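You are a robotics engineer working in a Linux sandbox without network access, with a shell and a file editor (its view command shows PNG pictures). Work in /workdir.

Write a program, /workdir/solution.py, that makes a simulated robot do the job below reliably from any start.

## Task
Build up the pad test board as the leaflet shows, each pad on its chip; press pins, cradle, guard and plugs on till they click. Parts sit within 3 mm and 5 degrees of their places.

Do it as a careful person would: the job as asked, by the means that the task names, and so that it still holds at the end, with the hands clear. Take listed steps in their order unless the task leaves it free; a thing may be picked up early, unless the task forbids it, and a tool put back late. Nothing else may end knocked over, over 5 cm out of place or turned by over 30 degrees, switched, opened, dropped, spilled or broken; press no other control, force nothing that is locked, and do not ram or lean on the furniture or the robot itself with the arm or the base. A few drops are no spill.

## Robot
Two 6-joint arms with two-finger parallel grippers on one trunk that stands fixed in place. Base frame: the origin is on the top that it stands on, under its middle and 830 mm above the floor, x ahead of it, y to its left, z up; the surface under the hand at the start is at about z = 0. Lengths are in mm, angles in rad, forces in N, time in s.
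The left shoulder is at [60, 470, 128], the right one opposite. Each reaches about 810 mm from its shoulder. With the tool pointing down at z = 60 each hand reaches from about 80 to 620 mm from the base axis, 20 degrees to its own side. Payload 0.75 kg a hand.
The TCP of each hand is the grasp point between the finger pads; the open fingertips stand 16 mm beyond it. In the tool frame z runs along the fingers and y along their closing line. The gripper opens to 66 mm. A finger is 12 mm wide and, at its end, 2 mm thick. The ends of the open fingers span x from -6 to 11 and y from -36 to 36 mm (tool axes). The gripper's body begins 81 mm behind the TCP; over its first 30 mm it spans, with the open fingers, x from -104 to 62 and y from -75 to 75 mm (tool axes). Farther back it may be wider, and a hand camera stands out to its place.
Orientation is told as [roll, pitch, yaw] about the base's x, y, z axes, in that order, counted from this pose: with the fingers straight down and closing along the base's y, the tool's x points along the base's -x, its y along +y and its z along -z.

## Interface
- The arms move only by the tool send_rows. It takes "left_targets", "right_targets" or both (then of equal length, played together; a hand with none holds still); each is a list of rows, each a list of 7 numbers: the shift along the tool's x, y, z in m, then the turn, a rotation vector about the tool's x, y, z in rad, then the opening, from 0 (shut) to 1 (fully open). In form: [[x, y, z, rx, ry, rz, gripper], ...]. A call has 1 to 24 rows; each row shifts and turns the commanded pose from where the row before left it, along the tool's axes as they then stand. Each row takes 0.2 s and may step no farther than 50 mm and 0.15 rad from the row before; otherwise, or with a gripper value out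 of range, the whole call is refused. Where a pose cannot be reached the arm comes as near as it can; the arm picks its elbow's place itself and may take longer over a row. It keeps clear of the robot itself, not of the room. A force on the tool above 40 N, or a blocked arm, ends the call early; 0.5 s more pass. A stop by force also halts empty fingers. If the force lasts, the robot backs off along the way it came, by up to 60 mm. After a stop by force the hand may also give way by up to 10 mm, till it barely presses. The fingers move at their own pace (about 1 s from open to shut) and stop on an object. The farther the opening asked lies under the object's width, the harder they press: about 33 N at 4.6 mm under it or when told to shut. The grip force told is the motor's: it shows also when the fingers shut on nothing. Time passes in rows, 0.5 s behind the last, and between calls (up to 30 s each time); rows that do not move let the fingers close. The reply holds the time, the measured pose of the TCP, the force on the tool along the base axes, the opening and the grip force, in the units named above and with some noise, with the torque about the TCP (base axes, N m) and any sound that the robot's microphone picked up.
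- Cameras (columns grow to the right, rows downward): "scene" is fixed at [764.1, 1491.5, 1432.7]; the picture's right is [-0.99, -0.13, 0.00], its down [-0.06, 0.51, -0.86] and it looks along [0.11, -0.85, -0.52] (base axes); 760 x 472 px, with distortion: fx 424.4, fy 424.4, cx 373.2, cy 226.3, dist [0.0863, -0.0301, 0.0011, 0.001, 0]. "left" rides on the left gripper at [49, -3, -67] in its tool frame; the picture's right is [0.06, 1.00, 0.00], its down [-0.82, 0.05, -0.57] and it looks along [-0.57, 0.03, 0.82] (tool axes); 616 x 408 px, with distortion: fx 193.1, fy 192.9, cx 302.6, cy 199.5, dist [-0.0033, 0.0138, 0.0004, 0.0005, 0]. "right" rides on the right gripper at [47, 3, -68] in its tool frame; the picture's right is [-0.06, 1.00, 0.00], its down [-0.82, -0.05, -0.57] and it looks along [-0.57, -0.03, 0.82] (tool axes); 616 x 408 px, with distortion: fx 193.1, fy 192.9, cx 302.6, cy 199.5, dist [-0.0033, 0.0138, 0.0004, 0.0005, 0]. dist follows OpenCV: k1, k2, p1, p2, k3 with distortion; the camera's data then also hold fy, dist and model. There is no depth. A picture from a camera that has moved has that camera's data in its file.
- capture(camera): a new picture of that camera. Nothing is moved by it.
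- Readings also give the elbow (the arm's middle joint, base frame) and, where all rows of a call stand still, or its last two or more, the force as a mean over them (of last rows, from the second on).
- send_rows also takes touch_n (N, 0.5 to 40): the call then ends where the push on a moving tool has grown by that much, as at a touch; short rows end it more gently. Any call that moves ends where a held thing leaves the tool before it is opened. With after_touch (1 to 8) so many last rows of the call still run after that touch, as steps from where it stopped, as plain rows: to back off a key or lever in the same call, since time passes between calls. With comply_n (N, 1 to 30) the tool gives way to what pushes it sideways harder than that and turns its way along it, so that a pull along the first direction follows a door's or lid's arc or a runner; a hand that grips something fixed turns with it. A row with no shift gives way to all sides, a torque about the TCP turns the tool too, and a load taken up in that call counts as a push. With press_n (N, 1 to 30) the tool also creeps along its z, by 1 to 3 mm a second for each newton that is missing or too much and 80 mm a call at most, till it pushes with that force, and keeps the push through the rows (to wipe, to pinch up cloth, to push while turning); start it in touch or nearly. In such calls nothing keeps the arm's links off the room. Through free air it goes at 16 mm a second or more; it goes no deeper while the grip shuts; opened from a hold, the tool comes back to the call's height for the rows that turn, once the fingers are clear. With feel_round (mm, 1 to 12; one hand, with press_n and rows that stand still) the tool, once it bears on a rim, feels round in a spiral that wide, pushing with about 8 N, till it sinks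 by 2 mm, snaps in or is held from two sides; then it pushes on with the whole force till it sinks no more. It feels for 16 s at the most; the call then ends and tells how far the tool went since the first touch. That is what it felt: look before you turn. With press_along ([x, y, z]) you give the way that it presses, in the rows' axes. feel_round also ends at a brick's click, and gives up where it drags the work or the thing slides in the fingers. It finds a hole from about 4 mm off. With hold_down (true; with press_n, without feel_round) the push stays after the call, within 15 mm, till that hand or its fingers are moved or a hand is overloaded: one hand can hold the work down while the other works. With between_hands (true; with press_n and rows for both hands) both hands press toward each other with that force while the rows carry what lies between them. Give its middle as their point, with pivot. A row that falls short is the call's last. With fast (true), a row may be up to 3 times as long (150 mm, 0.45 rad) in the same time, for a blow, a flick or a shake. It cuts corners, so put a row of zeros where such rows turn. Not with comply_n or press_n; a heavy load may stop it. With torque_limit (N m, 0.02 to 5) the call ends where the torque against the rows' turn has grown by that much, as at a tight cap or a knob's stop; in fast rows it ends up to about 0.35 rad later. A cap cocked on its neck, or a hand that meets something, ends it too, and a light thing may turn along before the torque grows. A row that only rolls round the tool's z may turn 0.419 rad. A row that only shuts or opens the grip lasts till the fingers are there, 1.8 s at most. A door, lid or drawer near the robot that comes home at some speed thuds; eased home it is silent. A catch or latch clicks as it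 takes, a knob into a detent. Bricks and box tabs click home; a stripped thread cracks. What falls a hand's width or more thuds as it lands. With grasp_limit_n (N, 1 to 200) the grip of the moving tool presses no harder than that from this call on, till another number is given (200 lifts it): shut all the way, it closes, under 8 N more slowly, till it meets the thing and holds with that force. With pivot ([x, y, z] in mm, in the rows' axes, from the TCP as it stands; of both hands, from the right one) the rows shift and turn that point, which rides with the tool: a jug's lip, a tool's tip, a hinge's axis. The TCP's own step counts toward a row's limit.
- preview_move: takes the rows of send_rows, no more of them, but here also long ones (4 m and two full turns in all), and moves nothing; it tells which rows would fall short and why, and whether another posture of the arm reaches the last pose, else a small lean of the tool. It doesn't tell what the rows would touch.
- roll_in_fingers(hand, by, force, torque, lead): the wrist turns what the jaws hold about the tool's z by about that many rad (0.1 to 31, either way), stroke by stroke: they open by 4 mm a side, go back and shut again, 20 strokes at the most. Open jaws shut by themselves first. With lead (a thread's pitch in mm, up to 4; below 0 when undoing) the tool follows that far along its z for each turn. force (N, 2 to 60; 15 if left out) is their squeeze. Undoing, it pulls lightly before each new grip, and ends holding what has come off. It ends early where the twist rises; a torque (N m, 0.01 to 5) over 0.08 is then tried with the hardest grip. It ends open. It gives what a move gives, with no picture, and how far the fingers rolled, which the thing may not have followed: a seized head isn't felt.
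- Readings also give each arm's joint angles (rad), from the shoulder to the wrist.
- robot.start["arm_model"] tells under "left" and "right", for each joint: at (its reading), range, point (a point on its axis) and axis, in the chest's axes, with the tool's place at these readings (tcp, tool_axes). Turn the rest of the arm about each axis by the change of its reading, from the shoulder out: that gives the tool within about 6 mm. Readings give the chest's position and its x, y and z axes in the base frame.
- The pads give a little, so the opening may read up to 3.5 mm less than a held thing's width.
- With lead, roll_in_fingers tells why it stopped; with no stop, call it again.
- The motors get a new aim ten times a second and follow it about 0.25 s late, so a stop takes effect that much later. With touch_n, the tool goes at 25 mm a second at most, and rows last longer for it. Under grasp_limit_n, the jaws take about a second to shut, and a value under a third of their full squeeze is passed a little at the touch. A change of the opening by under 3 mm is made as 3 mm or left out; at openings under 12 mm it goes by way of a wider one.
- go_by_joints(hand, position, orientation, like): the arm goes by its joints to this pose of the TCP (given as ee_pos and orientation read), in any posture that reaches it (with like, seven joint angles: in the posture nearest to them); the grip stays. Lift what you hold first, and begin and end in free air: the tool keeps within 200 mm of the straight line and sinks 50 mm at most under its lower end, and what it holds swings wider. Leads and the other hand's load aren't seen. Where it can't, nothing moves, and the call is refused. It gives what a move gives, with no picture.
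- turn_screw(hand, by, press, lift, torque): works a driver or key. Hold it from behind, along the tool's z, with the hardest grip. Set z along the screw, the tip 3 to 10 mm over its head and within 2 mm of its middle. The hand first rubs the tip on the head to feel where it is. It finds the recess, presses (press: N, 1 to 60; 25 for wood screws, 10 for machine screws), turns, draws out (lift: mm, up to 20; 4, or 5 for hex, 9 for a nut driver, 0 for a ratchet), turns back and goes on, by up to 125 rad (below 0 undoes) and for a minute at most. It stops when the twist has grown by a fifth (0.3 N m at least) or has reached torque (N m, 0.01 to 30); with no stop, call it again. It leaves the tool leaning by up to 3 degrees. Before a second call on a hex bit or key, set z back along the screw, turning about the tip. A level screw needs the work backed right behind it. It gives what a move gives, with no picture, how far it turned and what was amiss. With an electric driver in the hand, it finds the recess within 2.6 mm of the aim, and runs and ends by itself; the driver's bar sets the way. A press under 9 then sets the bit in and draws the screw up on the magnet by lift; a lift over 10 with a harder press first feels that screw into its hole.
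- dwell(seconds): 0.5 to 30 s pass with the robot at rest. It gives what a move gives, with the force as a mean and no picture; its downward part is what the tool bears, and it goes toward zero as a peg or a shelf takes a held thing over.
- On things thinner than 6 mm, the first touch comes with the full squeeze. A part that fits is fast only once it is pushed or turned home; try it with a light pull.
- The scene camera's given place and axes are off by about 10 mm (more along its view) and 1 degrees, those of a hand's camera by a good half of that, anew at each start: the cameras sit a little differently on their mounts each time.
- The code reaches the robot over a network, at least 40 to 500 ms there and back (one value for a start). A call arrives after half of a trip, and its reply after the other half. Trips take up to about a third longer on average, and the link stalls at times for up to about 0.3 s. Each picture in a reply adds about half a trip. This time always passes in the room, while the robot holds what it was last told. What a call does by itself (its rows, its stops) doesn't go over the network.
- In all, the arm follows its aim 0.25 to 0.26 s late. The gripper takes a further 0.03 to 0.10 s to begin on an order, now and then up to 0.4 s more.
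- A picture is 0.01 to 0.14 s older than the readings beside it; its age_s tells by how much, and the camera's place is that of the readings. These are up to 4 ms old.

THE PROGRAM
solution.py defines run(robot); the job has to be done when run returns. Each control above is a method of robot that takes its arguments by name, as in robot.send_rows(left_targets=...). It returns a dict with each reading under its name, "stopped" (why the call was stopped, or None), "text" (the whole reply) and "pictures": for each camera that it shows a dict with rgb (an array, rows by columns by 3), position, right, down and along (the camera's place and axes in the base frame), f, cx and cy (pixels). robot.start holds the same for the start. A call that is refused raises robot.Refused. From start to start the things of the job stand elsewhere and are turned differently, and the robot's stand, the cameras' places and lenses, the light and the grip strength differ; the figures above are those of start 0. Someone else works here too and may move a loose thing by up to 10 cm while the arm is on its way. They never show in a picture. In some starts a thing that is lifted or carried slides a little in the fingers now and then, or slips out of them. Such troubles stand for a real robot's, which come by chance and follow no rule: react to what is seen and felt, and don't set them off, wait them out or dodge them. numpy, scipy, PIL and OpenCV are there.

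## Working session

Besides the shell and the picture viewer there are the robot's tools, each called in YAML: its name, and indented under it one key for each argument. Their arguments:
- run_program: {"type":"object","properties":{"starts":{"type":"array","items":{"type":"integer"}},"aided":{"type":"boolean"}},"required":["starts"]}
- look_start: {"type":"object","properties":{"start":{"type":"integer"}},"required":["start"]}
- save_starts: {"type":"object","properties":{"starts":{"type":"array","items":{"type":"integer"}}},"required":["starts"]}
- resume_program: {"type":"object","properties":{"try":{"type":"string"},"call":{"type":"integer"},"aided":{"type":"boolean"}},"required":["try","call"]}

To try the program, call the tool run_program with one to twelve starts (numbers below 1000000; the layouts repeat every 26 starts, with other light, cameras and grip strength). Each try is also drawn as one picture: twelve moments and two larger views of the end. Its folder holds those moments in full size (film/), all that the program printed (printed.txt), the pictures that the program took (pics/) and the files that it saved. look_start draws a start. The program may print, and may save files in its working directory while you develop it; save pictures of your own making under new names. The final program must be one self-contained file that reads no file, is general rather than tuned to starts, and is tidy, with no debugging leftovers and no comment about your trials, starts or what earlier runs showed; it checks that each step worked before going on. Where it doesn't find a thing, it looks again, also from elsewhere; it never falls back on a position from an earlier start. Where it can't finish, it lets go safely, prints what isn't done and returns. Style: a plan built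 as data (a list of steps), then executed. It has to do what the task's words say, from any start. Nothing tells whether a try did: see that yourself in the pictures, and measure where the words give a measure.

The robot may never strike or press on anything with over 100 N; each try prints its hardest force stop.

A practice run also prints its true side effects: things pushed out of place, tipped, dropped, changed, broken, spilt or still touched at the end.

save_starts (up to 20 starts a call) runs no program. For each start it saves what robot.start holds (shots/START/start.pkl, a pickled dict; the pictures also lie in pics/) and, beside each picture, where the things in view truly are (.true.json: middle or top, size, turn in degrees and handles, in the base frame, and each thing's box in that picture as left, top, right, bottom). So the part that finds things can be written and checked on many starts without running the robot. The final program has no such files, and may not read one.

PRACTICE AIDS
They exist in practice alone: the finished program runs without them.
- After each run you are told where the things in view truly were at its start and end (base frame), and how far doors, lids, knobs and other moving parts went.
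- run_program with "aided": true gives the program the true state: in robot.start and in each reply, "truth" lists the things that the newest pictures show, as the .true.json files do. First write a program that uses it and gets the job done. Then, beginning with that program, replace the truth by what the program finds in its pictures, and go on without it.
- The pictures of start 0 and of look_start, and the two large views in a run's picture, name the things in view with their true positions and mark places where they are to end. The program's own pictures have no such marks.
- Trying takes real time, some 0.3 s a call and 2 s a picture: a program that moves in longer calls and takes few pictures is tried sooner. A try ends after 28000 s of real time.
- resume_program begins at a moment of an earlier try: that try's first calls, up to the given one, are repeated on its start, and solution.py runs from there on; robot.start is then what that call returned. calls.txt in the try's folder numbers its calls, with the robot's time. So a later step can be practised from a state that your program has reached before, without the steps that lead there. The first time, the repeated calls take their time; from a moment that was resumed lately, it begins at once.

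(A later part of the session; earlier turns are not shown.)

View /workdir/v/a.png

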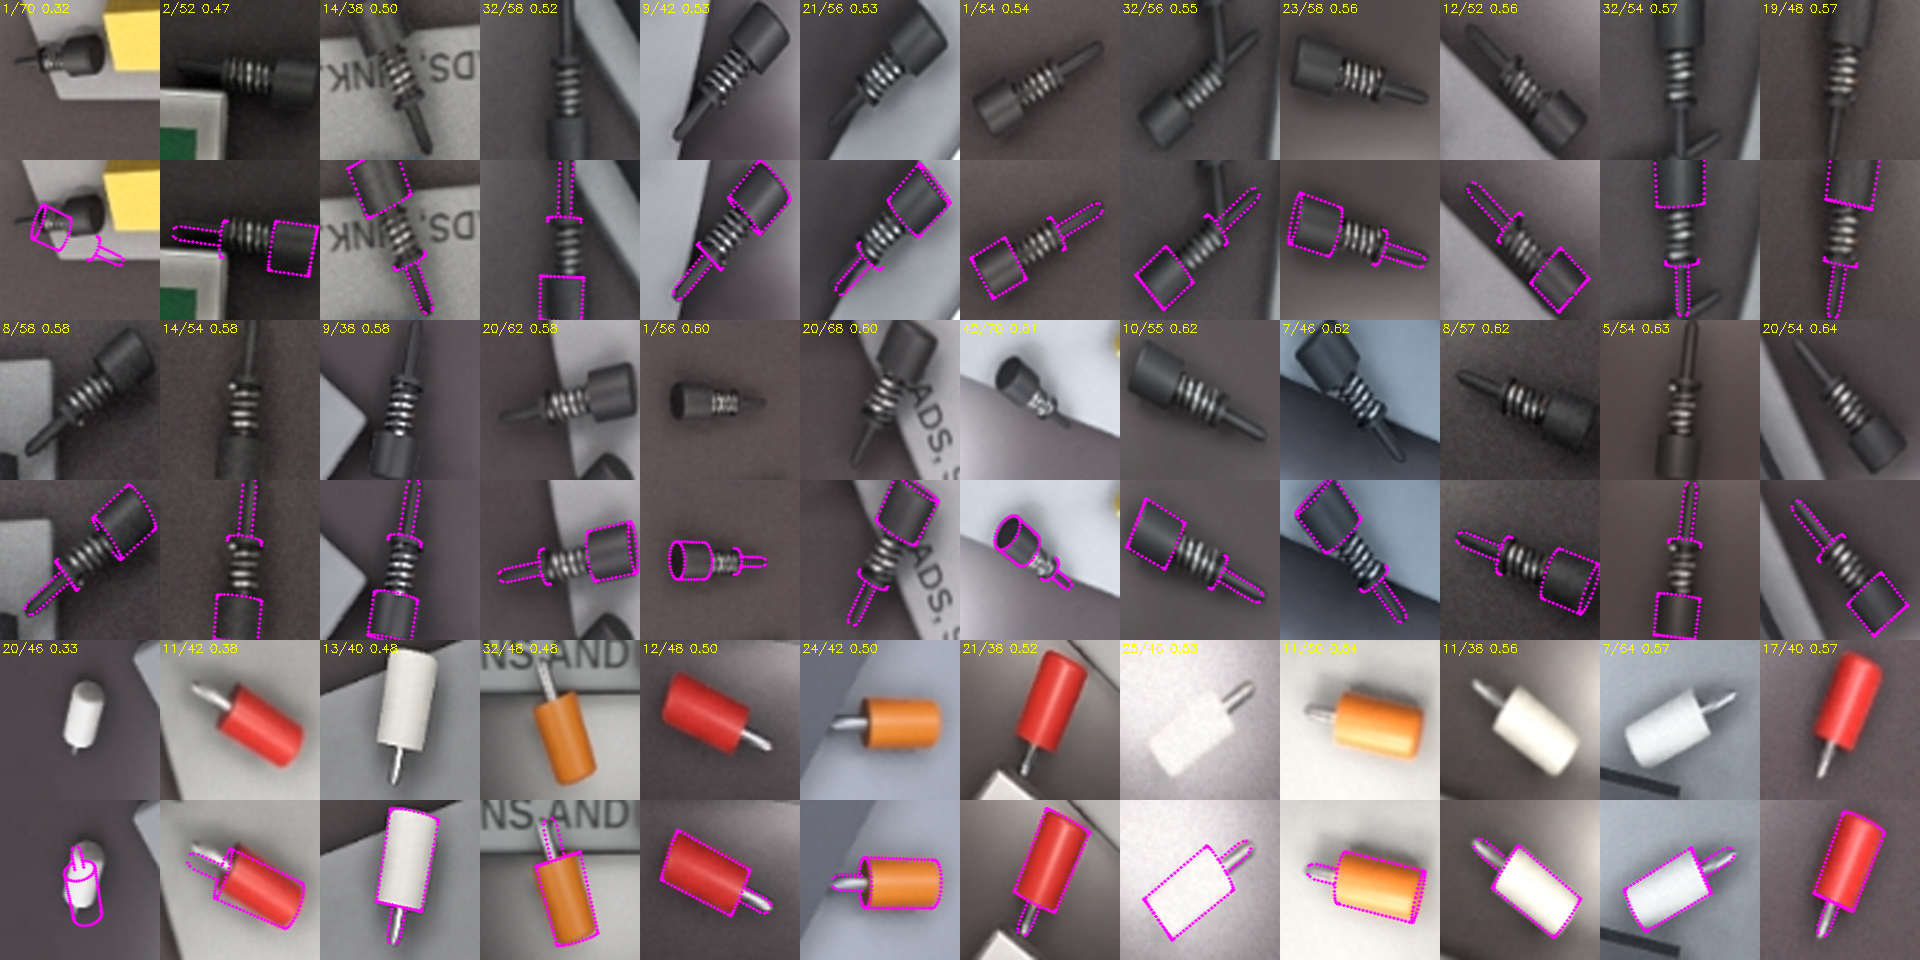

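```bash
cd /workdir && wc -l src/*.py && cat x/rod.py && cat t45.py && cat t44.py
```

```text
    97 src/a_geom.py
    73 src/b_kin.py
   116 src/c_shape.py
   171 src/d_shot.py
   101 src/e_parts.py
   123 src/e_qkinds.py
   163 src/f_arm.py
    98 src/g_calib.py
   187 src/h_bench.py
   138 src/i_plan.py
   223 src/j_scene.py
   222 src/k_grasp.py
    62 src/l_moves.py
   159 src/m_survey.py
   116 src/n_stock.py
   380 src/o_mount.py
    76 src/z_plan.py
  2505 total
PAR=dict(tone=None,rim=0)
def pin_shape(pitch):
    shape = Shape(0.55 * pitch, waist=29).cone(0, 0, 1.5, 3.6, 0, 1.8)
    shape.pitch = pitch
    shape.rod(0, 0, 3.6, 1.8, 15, "sides").rod(0, 0, 9.6, 15.4, 16.9, "foot sides")
    return shape.rod(0, 0, 7, 17, 30, "").rod(0, 0, 13, 30.2, 42)

def plug_shape(pitch, tone):
    shape = Shape(0.55 * pitch, tone, waist=10).cone(0, 0, 1.5, 3.8, 0, 1.8)
    shape.pitch = pitch
    return shape.rod(0, 0, 3.8, 1.8, 10, "sides").rod(0, 0, 13, 10.2, 32)
def reshape(kind,draw):
    g=np.sqrt(max(kind.size)); kind.shape,kind.sketch=draw(g/5),draw(g/2.2)
reshape(PIN,pin_shape)
for k in(RED_PLUG,WHITE_PLUG,ORANGE_PLUG): reshape(k,lambda p:plug_shape(p,"light" if k is WHITE_PLUG else None))
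PIN.profile=np.array([[(3,1.8),(8,1.8),(12,1.8),(16,4.8)],[(31,6.5),(34,6.5),(38,6.5),(41,6.5)]])
for k in(RED_PLUG,WHITE_PLUG,ORANGE_PLUG): k.profile=np.array([[(2,1.9),(4,1.9),(6,1.9),(8,1.9)],[(12,6.5),(18,6.5),(24,6.5),(30,6.5)]])

class RodView:
    def __init__(self, shot, kind, around):
        self.shot, self.kind, self.scale = shot, kind, shot.focal[0] / norm(shot.camera[:3, 3] - around)
        dx, dy = (cv2.Sobel(shot.smooth, -1, k, 1 - k, scale=1 / 8) for k in (1, 0))
        xx, yy, xy = (product.mean(2) for product in (dx * dx, dy * dy, dx * dy))
        clear = shot.free / (xx + yy + np.square(0.03 * (shot.smooth.mean(2) + 25)))
        self.edges = cv2.GaussianBlur(np.float32(np.dstack([(xx - yy) * clear, 2 * xy * clear])), (0, 0), 0.4+0.4 * self.scale)
        self.paint = colour_match(kind.paint, shot.smooth)

    def marks(self, tips, axes):
        kind, shot, length = self.kind, self.shot, self.kind.size[2]
        tip, top = (shot.project(tips + height * axes).astype(np.float32) for height in (0, length))
        run = (top - tip)[:, None] / length
        normal = unit(run[..., ::-1] * (-1, 1))
        doubled = np.stack([normal[..., 0] ** 2 - normal[..., 1] ** 2, 2 * normal.prod(2)], -1)
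        marks = 1
        for (heights, radii), side in itertools.product(kind.profile.transpose(0, 2, 1)[..., None], (-1, 1)):
            edges = shot.sample(self.edges, tip[:, None] + heights * run + side * self.scale * radii * normal)
            marks = marks * (np.maximum((edges * doubled).sum(2).mean(1), 0) + 0.1)
        def tone(heights): return shot.sample(self.paint, tip[:, None] + np.array(heights)[:, None] * run).mean(1)
        if kind is PIN: paint = np.minimum(tone((5,8,11,16)),tone((33,36,39)))-tone(range(19,28,2))
        elif kind is WHITE_PLUG: paint = np.minimum(tone((13,17)),tone((25,29)))-tone((8,34,35))
        else: paint = np.minimum(tone((13,17)),tone((25,29)))-tone((6,37))
        return marks ** 0.25 * (0.3+ramp(paint, -0.3, 0.6))

def rod_guesses(scene, shots, kind, around, reach, count=5):
    views, rng = [RodView(shot, kind, around) for shot in shots], scene.rng
    n=int(min(32000,6000+12*reach**2))
    ways = rng.uniform((-reach, -reach, -1, 0, -0.65), (reach, reach, 2, 2 * np.pi, 0.45), (n, 5))
    for share in (1, 0.5, 0.25):
        axes = np.c_[np.cos(ways[:, 3]), np.sin(ways[:, 3]), np.zeros(len(ways))]*np.cos(ways[:,4:]) + np.sin(ways[:, 4:]) * UP
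        if share == 1:
            ways[:, :2] += around[:2] + axes[:, :2] * (kind.head - kind.middle)[2]
            ways[:, 2] += scene.level(ways[:, :3] + rng.normal(size=(len(ways), 3)) * 3) + 6.5
        scores = sum(view.marks(ways[:, :3] - kind.head[2] * axes, axes) for view in views)
        order = np.argsort(-scores)[:3000]
        best = order[np.sort(np.unique(np.floor(ways[order][:, [0, 1, 3]] / (5, 5, 0.4)), axis=0, return_index=True)[1])[:150]]
        found = [(scores[k], along(ways[k, :3] - kind.head[2] * axes[k], axes[k])) for k in best[:40]] if share == 0.25 else []
        ways = np.tile(ways[best], (50, 1))
        ways[len(best):] += rng.normal(size=ways[len(best):].shape) * share * (1.5, 1.5, 1.5, 0.1, 0.15)
    return distinct(found, [np.zeros(3), kind.head], 9, count)
from t44 import *
C=sum([undump(f'v/pairs_{r}.pkl') for r in ALL],[])
def tile(c,w=None):
    s=c['S'][0]; s.blockers=[]; p=s.project(apply(c['pose'],c['k'].middle)).astype(int); box=(p[0]-32,p[1]-32,p[0]+32,p[1]+32)
    a=zoom(s.rgb,box,2.5,0); cv2.putText(a,f"{c['r'][9:]}/{c['i']} {c['score']:.2f}",(2,12),0,.4,(255,255,0))
    return np.vstack([a,draw(s,[(c['k'].shape,c['pose'] if w is None else w)],2.5,box)])
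def sheet(T,n=12):
    T=T+[0*T[0]]*(-len(T)%n); cv2.imwrite('v/a.png',np.vstack([np.hstack(T[i:i+n]) for i in range(0,len(T),n)])[...,::-1])
if __name__=='__main__':
    sheet([tile(c) for c in sorted([c for c in C if c['k'] is PIN],key=lambda c:c['score'])[:24]]+[tile(c) for c in sorted([c for c in C if c['k'] is not PIN],key=lambda c:c['score'])[:12]])
from devlib import *
from multiprocessing import Pool
cv2.setNumThreads(1)
exec(open('x/rod.py').read())
def cases(r):
    d,sc=scene(r); A=d['shots']
    for name in('push pin','sensor plug'):
        for i,s in enumerate(A):
            if s.tag==name:
                S=[s]+([A[i+1]] if i+1<len(A) and A[i+1].tag==name+' 2' else []); t=[t for t in true(d,name) if norm(t['centre']-s.at)<1][0]
                if t.get('tilt',0) in(0,180): continue
                k=PIN
                if name!='push pin':
                    c=np.array([[np.percentile(colour_match(p.paint,x.sample(x.smooth,x.project(s.at+lattice((-8,8,9),(-8,8,9),(0,0,1))))[None]),75) for x in S] for p in(RED_PLUG,ORANGE_PLUG)]).mean(1)
                    k=WHITE_PLUG if c.max()<.4 else (RED_PLUG,ORANGE_PLUG)[c.argmax()]
                yield sc,sc.screen(S),k,t,i
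def one(r):
    out=[]; rng=np.random.default_rng(1)
    for sc,S,k,t,i in cases(r):
        t0=time.time(); G=rod_guesses(sc,S,k,t['centre']+rng.uniform(-10,10,3)*(1,1,0),22); t1=time.time()-t0; res=[]
        for g,w in G:
            f=best_fit(S,k,[w],spread(2.5,(5,5,.01)),sc.rng,2,6)
            res.append(dict(g=g/len(S),pose=f.pose,score=f.score,count=f.count,like=likeness(S,k,f.pose),err=apply(f.pose,k.middle)-t['centre'],dt=np.arccos(f.pose[2,2].clip(-1,1))/DEG-t['tilt']))
        out.append(dict(r=r,i=i,k=k.name,t=t,res=res,n=len(S),time=(t1,time.time()-t0)))
    return out
if __name__=='__main__':
    R=sum(Pool(2).map(one,ALL,1),[]); pickle.dump(R,open('v/rod2.pkl','wb')); print(len(R),'time',np.mean([c['time'] for c in R],0))
    for name in('pin','red plug','orange plug','white plug'):
        M=[];F=[];E=[];DT=[]
        for c in R:
            if c['k']!=name: continue
            b=max(c['res'],key=lambda x:x['score']*x['like']); m=b['score']*b['like']
            if norm(b['err'])>5 or abs(b['dt'])>9 or m<.45: print('  ',c['r'],c['i'],name,c['n'],'tilt',c['t']['tilt'],'z',c['t']['centre'][2],f"score {b['score']:.2f} like {b['like']:.2f} g {b['g']:.2f}",b['err'],round(b['dt']))
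            else: M.append((b['score'],m,b['g'])); E.append(b['err']); DT.append(b['dt'])
            F+=[(x['score'],x['score']*x['like'],x['g']) for x in c['res'] if norm(x['err'])>9 or x['pose'][:3,2]@b['pose'][:3,2]<.8]
        print(name,len(M),'true p5/50',np.percentile(M,[5,50],0).ravel(),'false p50/95/100',np.percentile(F,[50,95,100],0).ravel(),'err sd',np.std(E,0),np.mean(E,0),'tilt',np.mean(DT).round(1),np.std(DT).round(1))
```

```bash
cd /workdir && cat src/c_shape.py src/d_shot.py
```

```text
# ---------------------------------------------------------------- shapes

class Shape:
    """A part: boxes and upright rods that hide what lies behind them, and edges that show.

    tone tells how the sides of its rods show: "light" against all around them, or as a "dark rim".
    What lies below the waist has to fit as well as what lies above it. The first of its edge points, as many as
    landmarks tells, stay plain from any side."""

    def __init__(self, pitch, tone=None, waist=0):
        self.pitch, self.tone, self.waist, self.landmarks = pitch, tone, waist, 0 if waist else None
        self.boxes, self.rods, self.sides = np.zeros((0, 2, 3)), np.zeros((0, 5)), []
        self.points, self.tangents = np.zeros((0, 3)), np.zeros((0, 3))

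    def _add(self, points, tangents):
        self.points = np.vstack([self.points, points])
        self.tangents = np.vstack([self.tangents, tangents])
        return self

    def _along(self, a, b):
        a, b = np.array(a, float), np.array(b, float)
        count = max(1, int(norm(b - a) / self.pitch))
        share = (np.arange(count)[:, None] + 0.7) / (count + 0.4)
        return a + share * (b - a), np.tile(unit(b - a), (count, 1))

    def line(self, a, b):
        return self._add(*self._along(a, b))

    def frame(self, x, y, length, width, z):
        corners = [(x + i * length / 2, y + j * width / 2, z)
                   for i, j in ((-1, -1), (1, -1), (1, 1), (-1, 1))]
        for k in range(4):
            self.line(corners[k - 1], corners[k])
        return self

    def ring(self, x, y, diameter, z):
        count = max(10, int(np.pi * diameter / self.pitch))
        angle = np.arange(count) * 2 * np.pi / count
        radial = np.c_[np.cos(angle), np.sin(angle), 0 * angle]
        return self._add(radial * diameter / 2 + (x, y, z), np.cross(UP, radial))

    def box(self, x, y, length, width, bottom, top, edges="top foot corners"):
        solid = [(x - length / 2, y - width / 2, bottom), (x + length / 2, y + width / 2, top)]
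        self.boxes = np.vstack([self.boxes, [solid]])
        if "top" in edges:
            self.frame(x, y, length, width, top)
        if "foot" in edges:
            self.frame(x, y, length, width, bottom)
        if "corners" in edges:
            for i in (x - length / 2, x + length / 2):
                for j in (y - width / 2, y + width / 2):
                    self.line((i, j, bottom), (i, j, top))
        return self

    def rod(self, x, y, diameter, bottom, top, edges="top foot sides"):
        self.rods = np.vstack([self.rods, (x, y, diameter / 2, bottom, top)])
        if "top" in edges:
            self.ring(x, y, diameter, top)
        if "foot" in edges:
            self.ring(x, y, diameter, bottom)
        if "sides" in edges:
            self.cone(x, y, diameter, diameter, bottom, top)
        return self

    def cone(self, x, y, lower, upper, bottom, top):
        """The sides of something round that has these two diameters at its ends."""
        axis, taper = self._along((x, y, bottom), (x, y, top))[0], (upper - lower) / 2 / (top - bottom)
        self.sides.append((axis, lower / 2 + taper * (axis[:, 2:] - bottom), taper))
        return self

    def joined(self, other, offset):
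        """This shape with another one, shifted by offset, as part of it."""
        whole = copy.copy(self)
        whole.boxes = np.vstack([self.boxes, other.boxes + offset])
        whole.rods = np.vstack([self.rods, other.rods + np.r_[offset[:2], 0, offset[2], offset[2]]])
        return whole._add(other.points[:other.landmarks] + offset, other.tangents[:other.landmarks])

    def hides(self, eye, points, slack=0.25):
        """Which of the points lie behind a solid, seen from eye (both in the part's frame)."""
        rays = points - eye
        rays = np.where(np.abs(rays) < 1e-9, 1e-9, rays)[:, None]
        low = (self.boxes[:, 0] + slack - eye) / rays
        high = (self.boxes[:, 1] - slack - eye) / rays
        enter, leave = np.minimum(low, high).max(2), np.maximum(low, high).min(2)
        hidden = ((enter < leave) & (enter < 1) & (leave > 0)).any(1)
        offset = eye[:2] - self.rods[:, :2]
        a, b = (rays[..., :2] ** 2).sum(2), (rays[..., :2] * offset).sum(2)
        square = b * b - a * ((offset ** 2).sum(1) - (self.rods[:, 2] - slack) ** 2)
        root = np.sqrt(np.maximum(square, 0))
        low = (self.rods[:, 3] + slack - eye[2]) / rays[..., 2]
        high = (self.rods[:, 4] - slack - eye[2]) / rays[..., 2]
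        enter = np.maximum((-b - root) / a, np.minimum(low, high))
        leave = np.minimum((-b + root) / a, np.maximum(low, high))
        return hidden | ((square > 0) & (enter < leave) & (enter < 1) & (leave > 0)).any(1)

    def edges(self, eye):
        """All edge points and their directions, with the rods' outlines as seen from eye."""
        points, tangents = [self.points], [self.tangents]
        for axis, radii, taper in self.sides:
            toward = (eye - axis[0]) * (1, 1, 0)
            cosine = np.clip((radii[0, 0] + taper * (eye - axis[0])[2]) / max(norm(toward), 1e-6), -1, 1)
            toward = unit(toward)
            for sign in (-1, 1):
                radial = cosine * toward + sign * np.sqrt(1 - cosine ** 2) * np.cross(UP, toward)
                points.append(axis + radii * radial)
                tangents.append(np.tile(sign * unit(UP + taper * radial), (len(axis), 1)))
        return np.vstack(points), np.vstack(tangents)

    def outline(self, eye):
        points, tangents = self.edges(eye)
        seen = ~self.hides(eye, points)
        if self.landmarks:
            seen[self.landmarks:] &= unit(eye - points[self.landmarks:])[:, 2] > 0.4
        return points[seen], tangents[seen]


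# ---------------------------------------------------------------- pictures

Fit = namedtuple("Fit", "pose score count information")
FINGER_RIM = np.array([(-18.1, 4.6, -30), (-1.4, 0, 16.4), (8.4, 0, 16.4), (8.4, 2, 16.4),
                       (13.6, 13.7, -10), (21, 24, -27)])


def camera_pose(picture):
    u, _, v = np.linalg.svd(np.array([picture["right"], picture["down"], picture["along"]]).T)
    return pose(u @ v, picture["position"])


class Shot:
    """One picture of a hand camera, with the arm's joint readings and opening at that moment."""

    def __init__(self, picture, arm):
        self.rgb = np.ascontiguousarray(picture["rgb"])
        self.arm, self.q, self.opening = arm, arm.q, arm.opening
        self.focal = np.array([picture["f"], picture.get("fy", picture["f"])])
        self.centre = np.array([picture["cx"], picture["cy"]])
        self.distortion = np.array(picture.get("dist", np.zeros(5)), float)
        self.smooth = cv2.GaussianBlur(self.rgb.astype(np.float32), (0, 0), 0.6)
        self.blockers = []
        self.refresh()

    def refresh(self):
        """Place the camera and mask the fingers, by what is now known about the arm."""
        self.tool = self.arm.link.forward(self.q)
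        self.camera = self.tool @ self.arm.lens
        covered = np.zeros(self.rgb.shape[:2], np.uint8)
        for side in (-1, 1):
            corners = (FINGER_RIM + (0, self.opening / 2, 0)) * (1, side, 1)
            rim = self.pixels(apply(inverse(self.arm.lens), corners))
            rim = np.vstack([rim[0] + 900 * unit(rim[0] - rim[1]), rim, rim[-1] + (900 * side, 0)])
            cv2.fillPoly(covered, [np.rint(np.vstack([rim, (900 * side, 2000)])).astype(np.int32)], 1)
        self.free = cv2.dilate(covered, np.ones((7, 7), np.uint8)) == 0

    def seen_in(self, frame):
        """The same picture, with its camera's place told in another frame."""
        view = copy.copy(self)
        view.camera, view.blockers = inverse(frame) @ self.camera, []
        return view

    def pixels(self, points):
        """Where points given in the camera's frame show."""
        k1, k2, p1, p2 = self.distortion[:4]
        depth = np.maximum(points[..., 2], 1e-3)
        x, y = np.clip(points[..., 0] / depth, -3, 3), np.clip(points[..., 1] / depth, -3, 3)
        r2 = x * x + y * y
        gain = 1 + k1 * r2 + k2 * r2 * r2
        bent = np.stack([x * gain + 2 * p1 * x * y + p2 * (r2 + 2 * x * x),
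                         y * gain + p1 * (r2 + 2 * y * y) + 2 * p2 * x * y], -1)
        return bent * self.focal + self.centre

    def project(self, points):
        return self.pixels(apply(inverse(self.camera), points))

    def rays(self, pixels):
        """The directions, in the camera's frame, in which pixels look."""
        pixels = np.asarray(pixels, float)
        rays = np.concatenate([(pixels - self.centre) / self.focal, pixels[..., :1] * 0 + 1], -1)
        for _ in range(12):
            rays[..., :2] += 0.8 * (pixels - self.pixels(rays)) / self.focal
        return rays

    def shows(self, pixels, margin=3):
        height, width = self.free.shape
        column, row = np.rint(pixels[..., 0]).astype(int), np.rint(pixels[..., 1]).astype(int)
        inside = (column >= margin) & (column < width - margin)
        inside &= (row >= margin) & (row < height - margin)
        return inside & self.free[np.clip(row, 0, height - 1), np.clip(column, 0, width - 1)]

    @staticmethod
    def sample(image, pixels):
        grid = pixels.astype(np.float32).reshape(-1, pixels.shape[-2], 2)
        values = cv2.remap(image, grid, None, cv2.INTER_LINEAR, borderMode=cv2.BORDER_REPLICATE)
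        return values.reshape(pixels.shape[:-1] + image.shape[2:])

    def outline(self, shape, where):
        """The edge points of a part at this pose that the picture can show, and their directions."""
        to_camera = inverse(self.camera) @ where
        points, tangents = shape.outline(inverse(to_camera)[:3, 3])
        seen = self.shows(self.pixels(apply(to_camera, points)))
        for other, place in self.blockers:
            back = inverse(place)
            seen &= ~other.hides(apply(back, self.camera[:3, 3]), apply(back @ where, points), -0.7)
        return points[seen], tangents[seen]

    def profiles(self, shape, where, steps):
        """For each edge point that shows: its height on the part, how it moves across its edge
        with a twist of the part, and the picture's contrast at each of the steps across."""
        points, tangents = self.outline(shape, where)
        if len(points) < 3:
            return np.zeros(0), np.zeros((0, 6)), np.zeros((0, len(steps)))
        to_camera = inverse(self.camera) @ where
        pixels = self.pixels(apply(to_camera, points))
        moves = np.stack([self.pixels(apply(to_camera, points + 0.01 * axis)) - pixels for axis in np.eye(3)], 1) / 0.01
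        along = unit(np.einsum("ni,nij->nj", tangents, moves))
        normals = along[:, ::-1] * (-1, 1)
        slope = np.einsum("nij,nj->ni", moves, normals)
        line = pixels[:, None] + normals[:, None] * (steps[0] - 1.75 + 0.5 * np.arange(len(steps) + 7))[:, None]
        colours = sum(self.sample(self.smooth, line + k * along[:, None]) for k in (-1, 0, 1)) / 3
        grey, change = colours.mean(2), colours[:, 5:-2] - colours[:, 2:-5]
        level = grey.mean(1, keepdims=True) if shape.waist else (grey[:, 3:-4] + grey[:, 4:-3]) / 2
        contrast = norm(change, axis=2) / 2.6
        sides = np.abs(tangents[:, 2]) > 0.9
        if shape.tone == "light":
            contrast *= ~(sides & (points[:, 2] > shape.waist))[:, None] | (change.sum(2) < 0)
        if shape.tone == "dark rim":
            contrast[sides] = np.maximum((grey[:, :-7] + grey[:, 7:]) / 2 - level, 0)[sides]
        return points[:, 2], np.c_[slope, np.cross(points, slope)], contrast / (level + 25)


def gather(shots, shape, where, reach):
    """The edge profiles of a part in all the pictures, and the steps (pixels) at which they were taken."""
    steps = np.arange(-reach - 0.5, reach + 0.6, 0.5)
    return steps, *map(np.concatenate, zip(*(shot.profiles(shape or shot.only, where, steps) for shot in shots)))


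def agreement(shape, heights, marks):
    """The mean of the marks (..., points), taken so that both halves of a waisted shape count."""
    if not (shape and shape.waist):
        return marks.mean(-1)
    halves = np.array([heights < shape.waist, heights >= shape.waist]).T
    return np.sqrt(np.prod((marks @ halves + 0.5) / (halves.sum(0) + 1), -1))


def seek(shots, shape, guess, sigma, rng, reach):
    """The pose, among very many around the guess, at which the shape's edges lie on most contrast."""
    steps, heights, slope, contrast = gather(shots, shape, guess, reach)
    if len(slope) < 8:
        return guess
    marks = np.pad(contrast / (contrast + 0.06), ((0, 0), (1, 1)))
    twists, centre = np.zeros((1, 6)), shape.points.mean(0)
    for share in (0.8, 0.3, 0.12):
        jitter = rng.normal(size=(1200, 6)) * sigma * share
        jitter[:, :3] -= np.cross(jitter[:, 3:], centre)
        twists = np.vstack([twists, twists[rng.integers(len(twists), size=len(jitter))] + jitter])
        columns = np.clip(2 * (twists @ slope.T - steps[0]) + 1.5, 0, len(steps) + 1).astype(int)
        twists = twists[np.argsort(-agreement(shape, heights, marks[np.arange(len(slope)), columns]))[:25]]
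    moved = from_twist(twists[0])
    moved[:3, 3] += centre + np.cross(twists[0, 3:], centre) - moved[:3, :3] @ centre
    return guess @ moved


def fit_shape(shots, shape, guess, sigma, reaches=(6, 4, 2.5, 1.5), start=None):
    """The pose near guess (sigma: how near, as a twist) where the shape's edges meet the pictures'."""
    where, prior = guess if start is None else start, np.eye(6)
    prior[:3, 3:] = np.cross(np.eye(3), shape.points.mean(0)).T if shape else 0
    prior = prior.T @ np.diag(1 / np.square(sigma)) @ prior
    for reach in reaches:
        steps, heights, slope, contrast = gather(shots, shape, where, reach)
        if not len(slope):
            return Fit(where, 0.0, 0, np.zeros((6, 6)))
        before, middle, after = contrast[:, :-2], contrast[:, 1:-1], contrast[:, 2:]
        peaks = middle * (middle >= before) * (middle > after)
        nearness = np.exp(-0.7 * (steps[1:-1] / reach) ** 2)
        index = np.arange(len(peaks)), (np.minimum(peaks, 0.25) ** 0.7 * nearness).argmax(1)
        bend = np.maximum(2 * middle[index] - before[index] - after[index], 1e-9)
        offset = steps[1:-1][index[1]] + 0.25 * np.clip((after[index] - before[index]) / bend, -1, 1)
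        clear = ramp(peaks[index], 0.015, 0.065)
        drift, step = to_twist(inverse(guess) @ where), np.zeros(6)
        for scale in (1.0, 0.6, 0.4, 0.3, 0.3):
            weight = clear / (1 + ((offset - slope @ step) / max(scale * reach, 0.6)) ** 2) ** 2
            information = slope.T @ (slope * weight[:, None])
            step = np.linalg.solve(information + prior, slope.T @ (weight * offset) - prior @ drift)
        where = where @ from_twist(step)
    marks = clear * np.exp(-0.5 * ((offset - slope @ step) / 0.7) ** 2)
    return Fit(where, float(agreement(shape, heights, marks)), len(marks), information)
```

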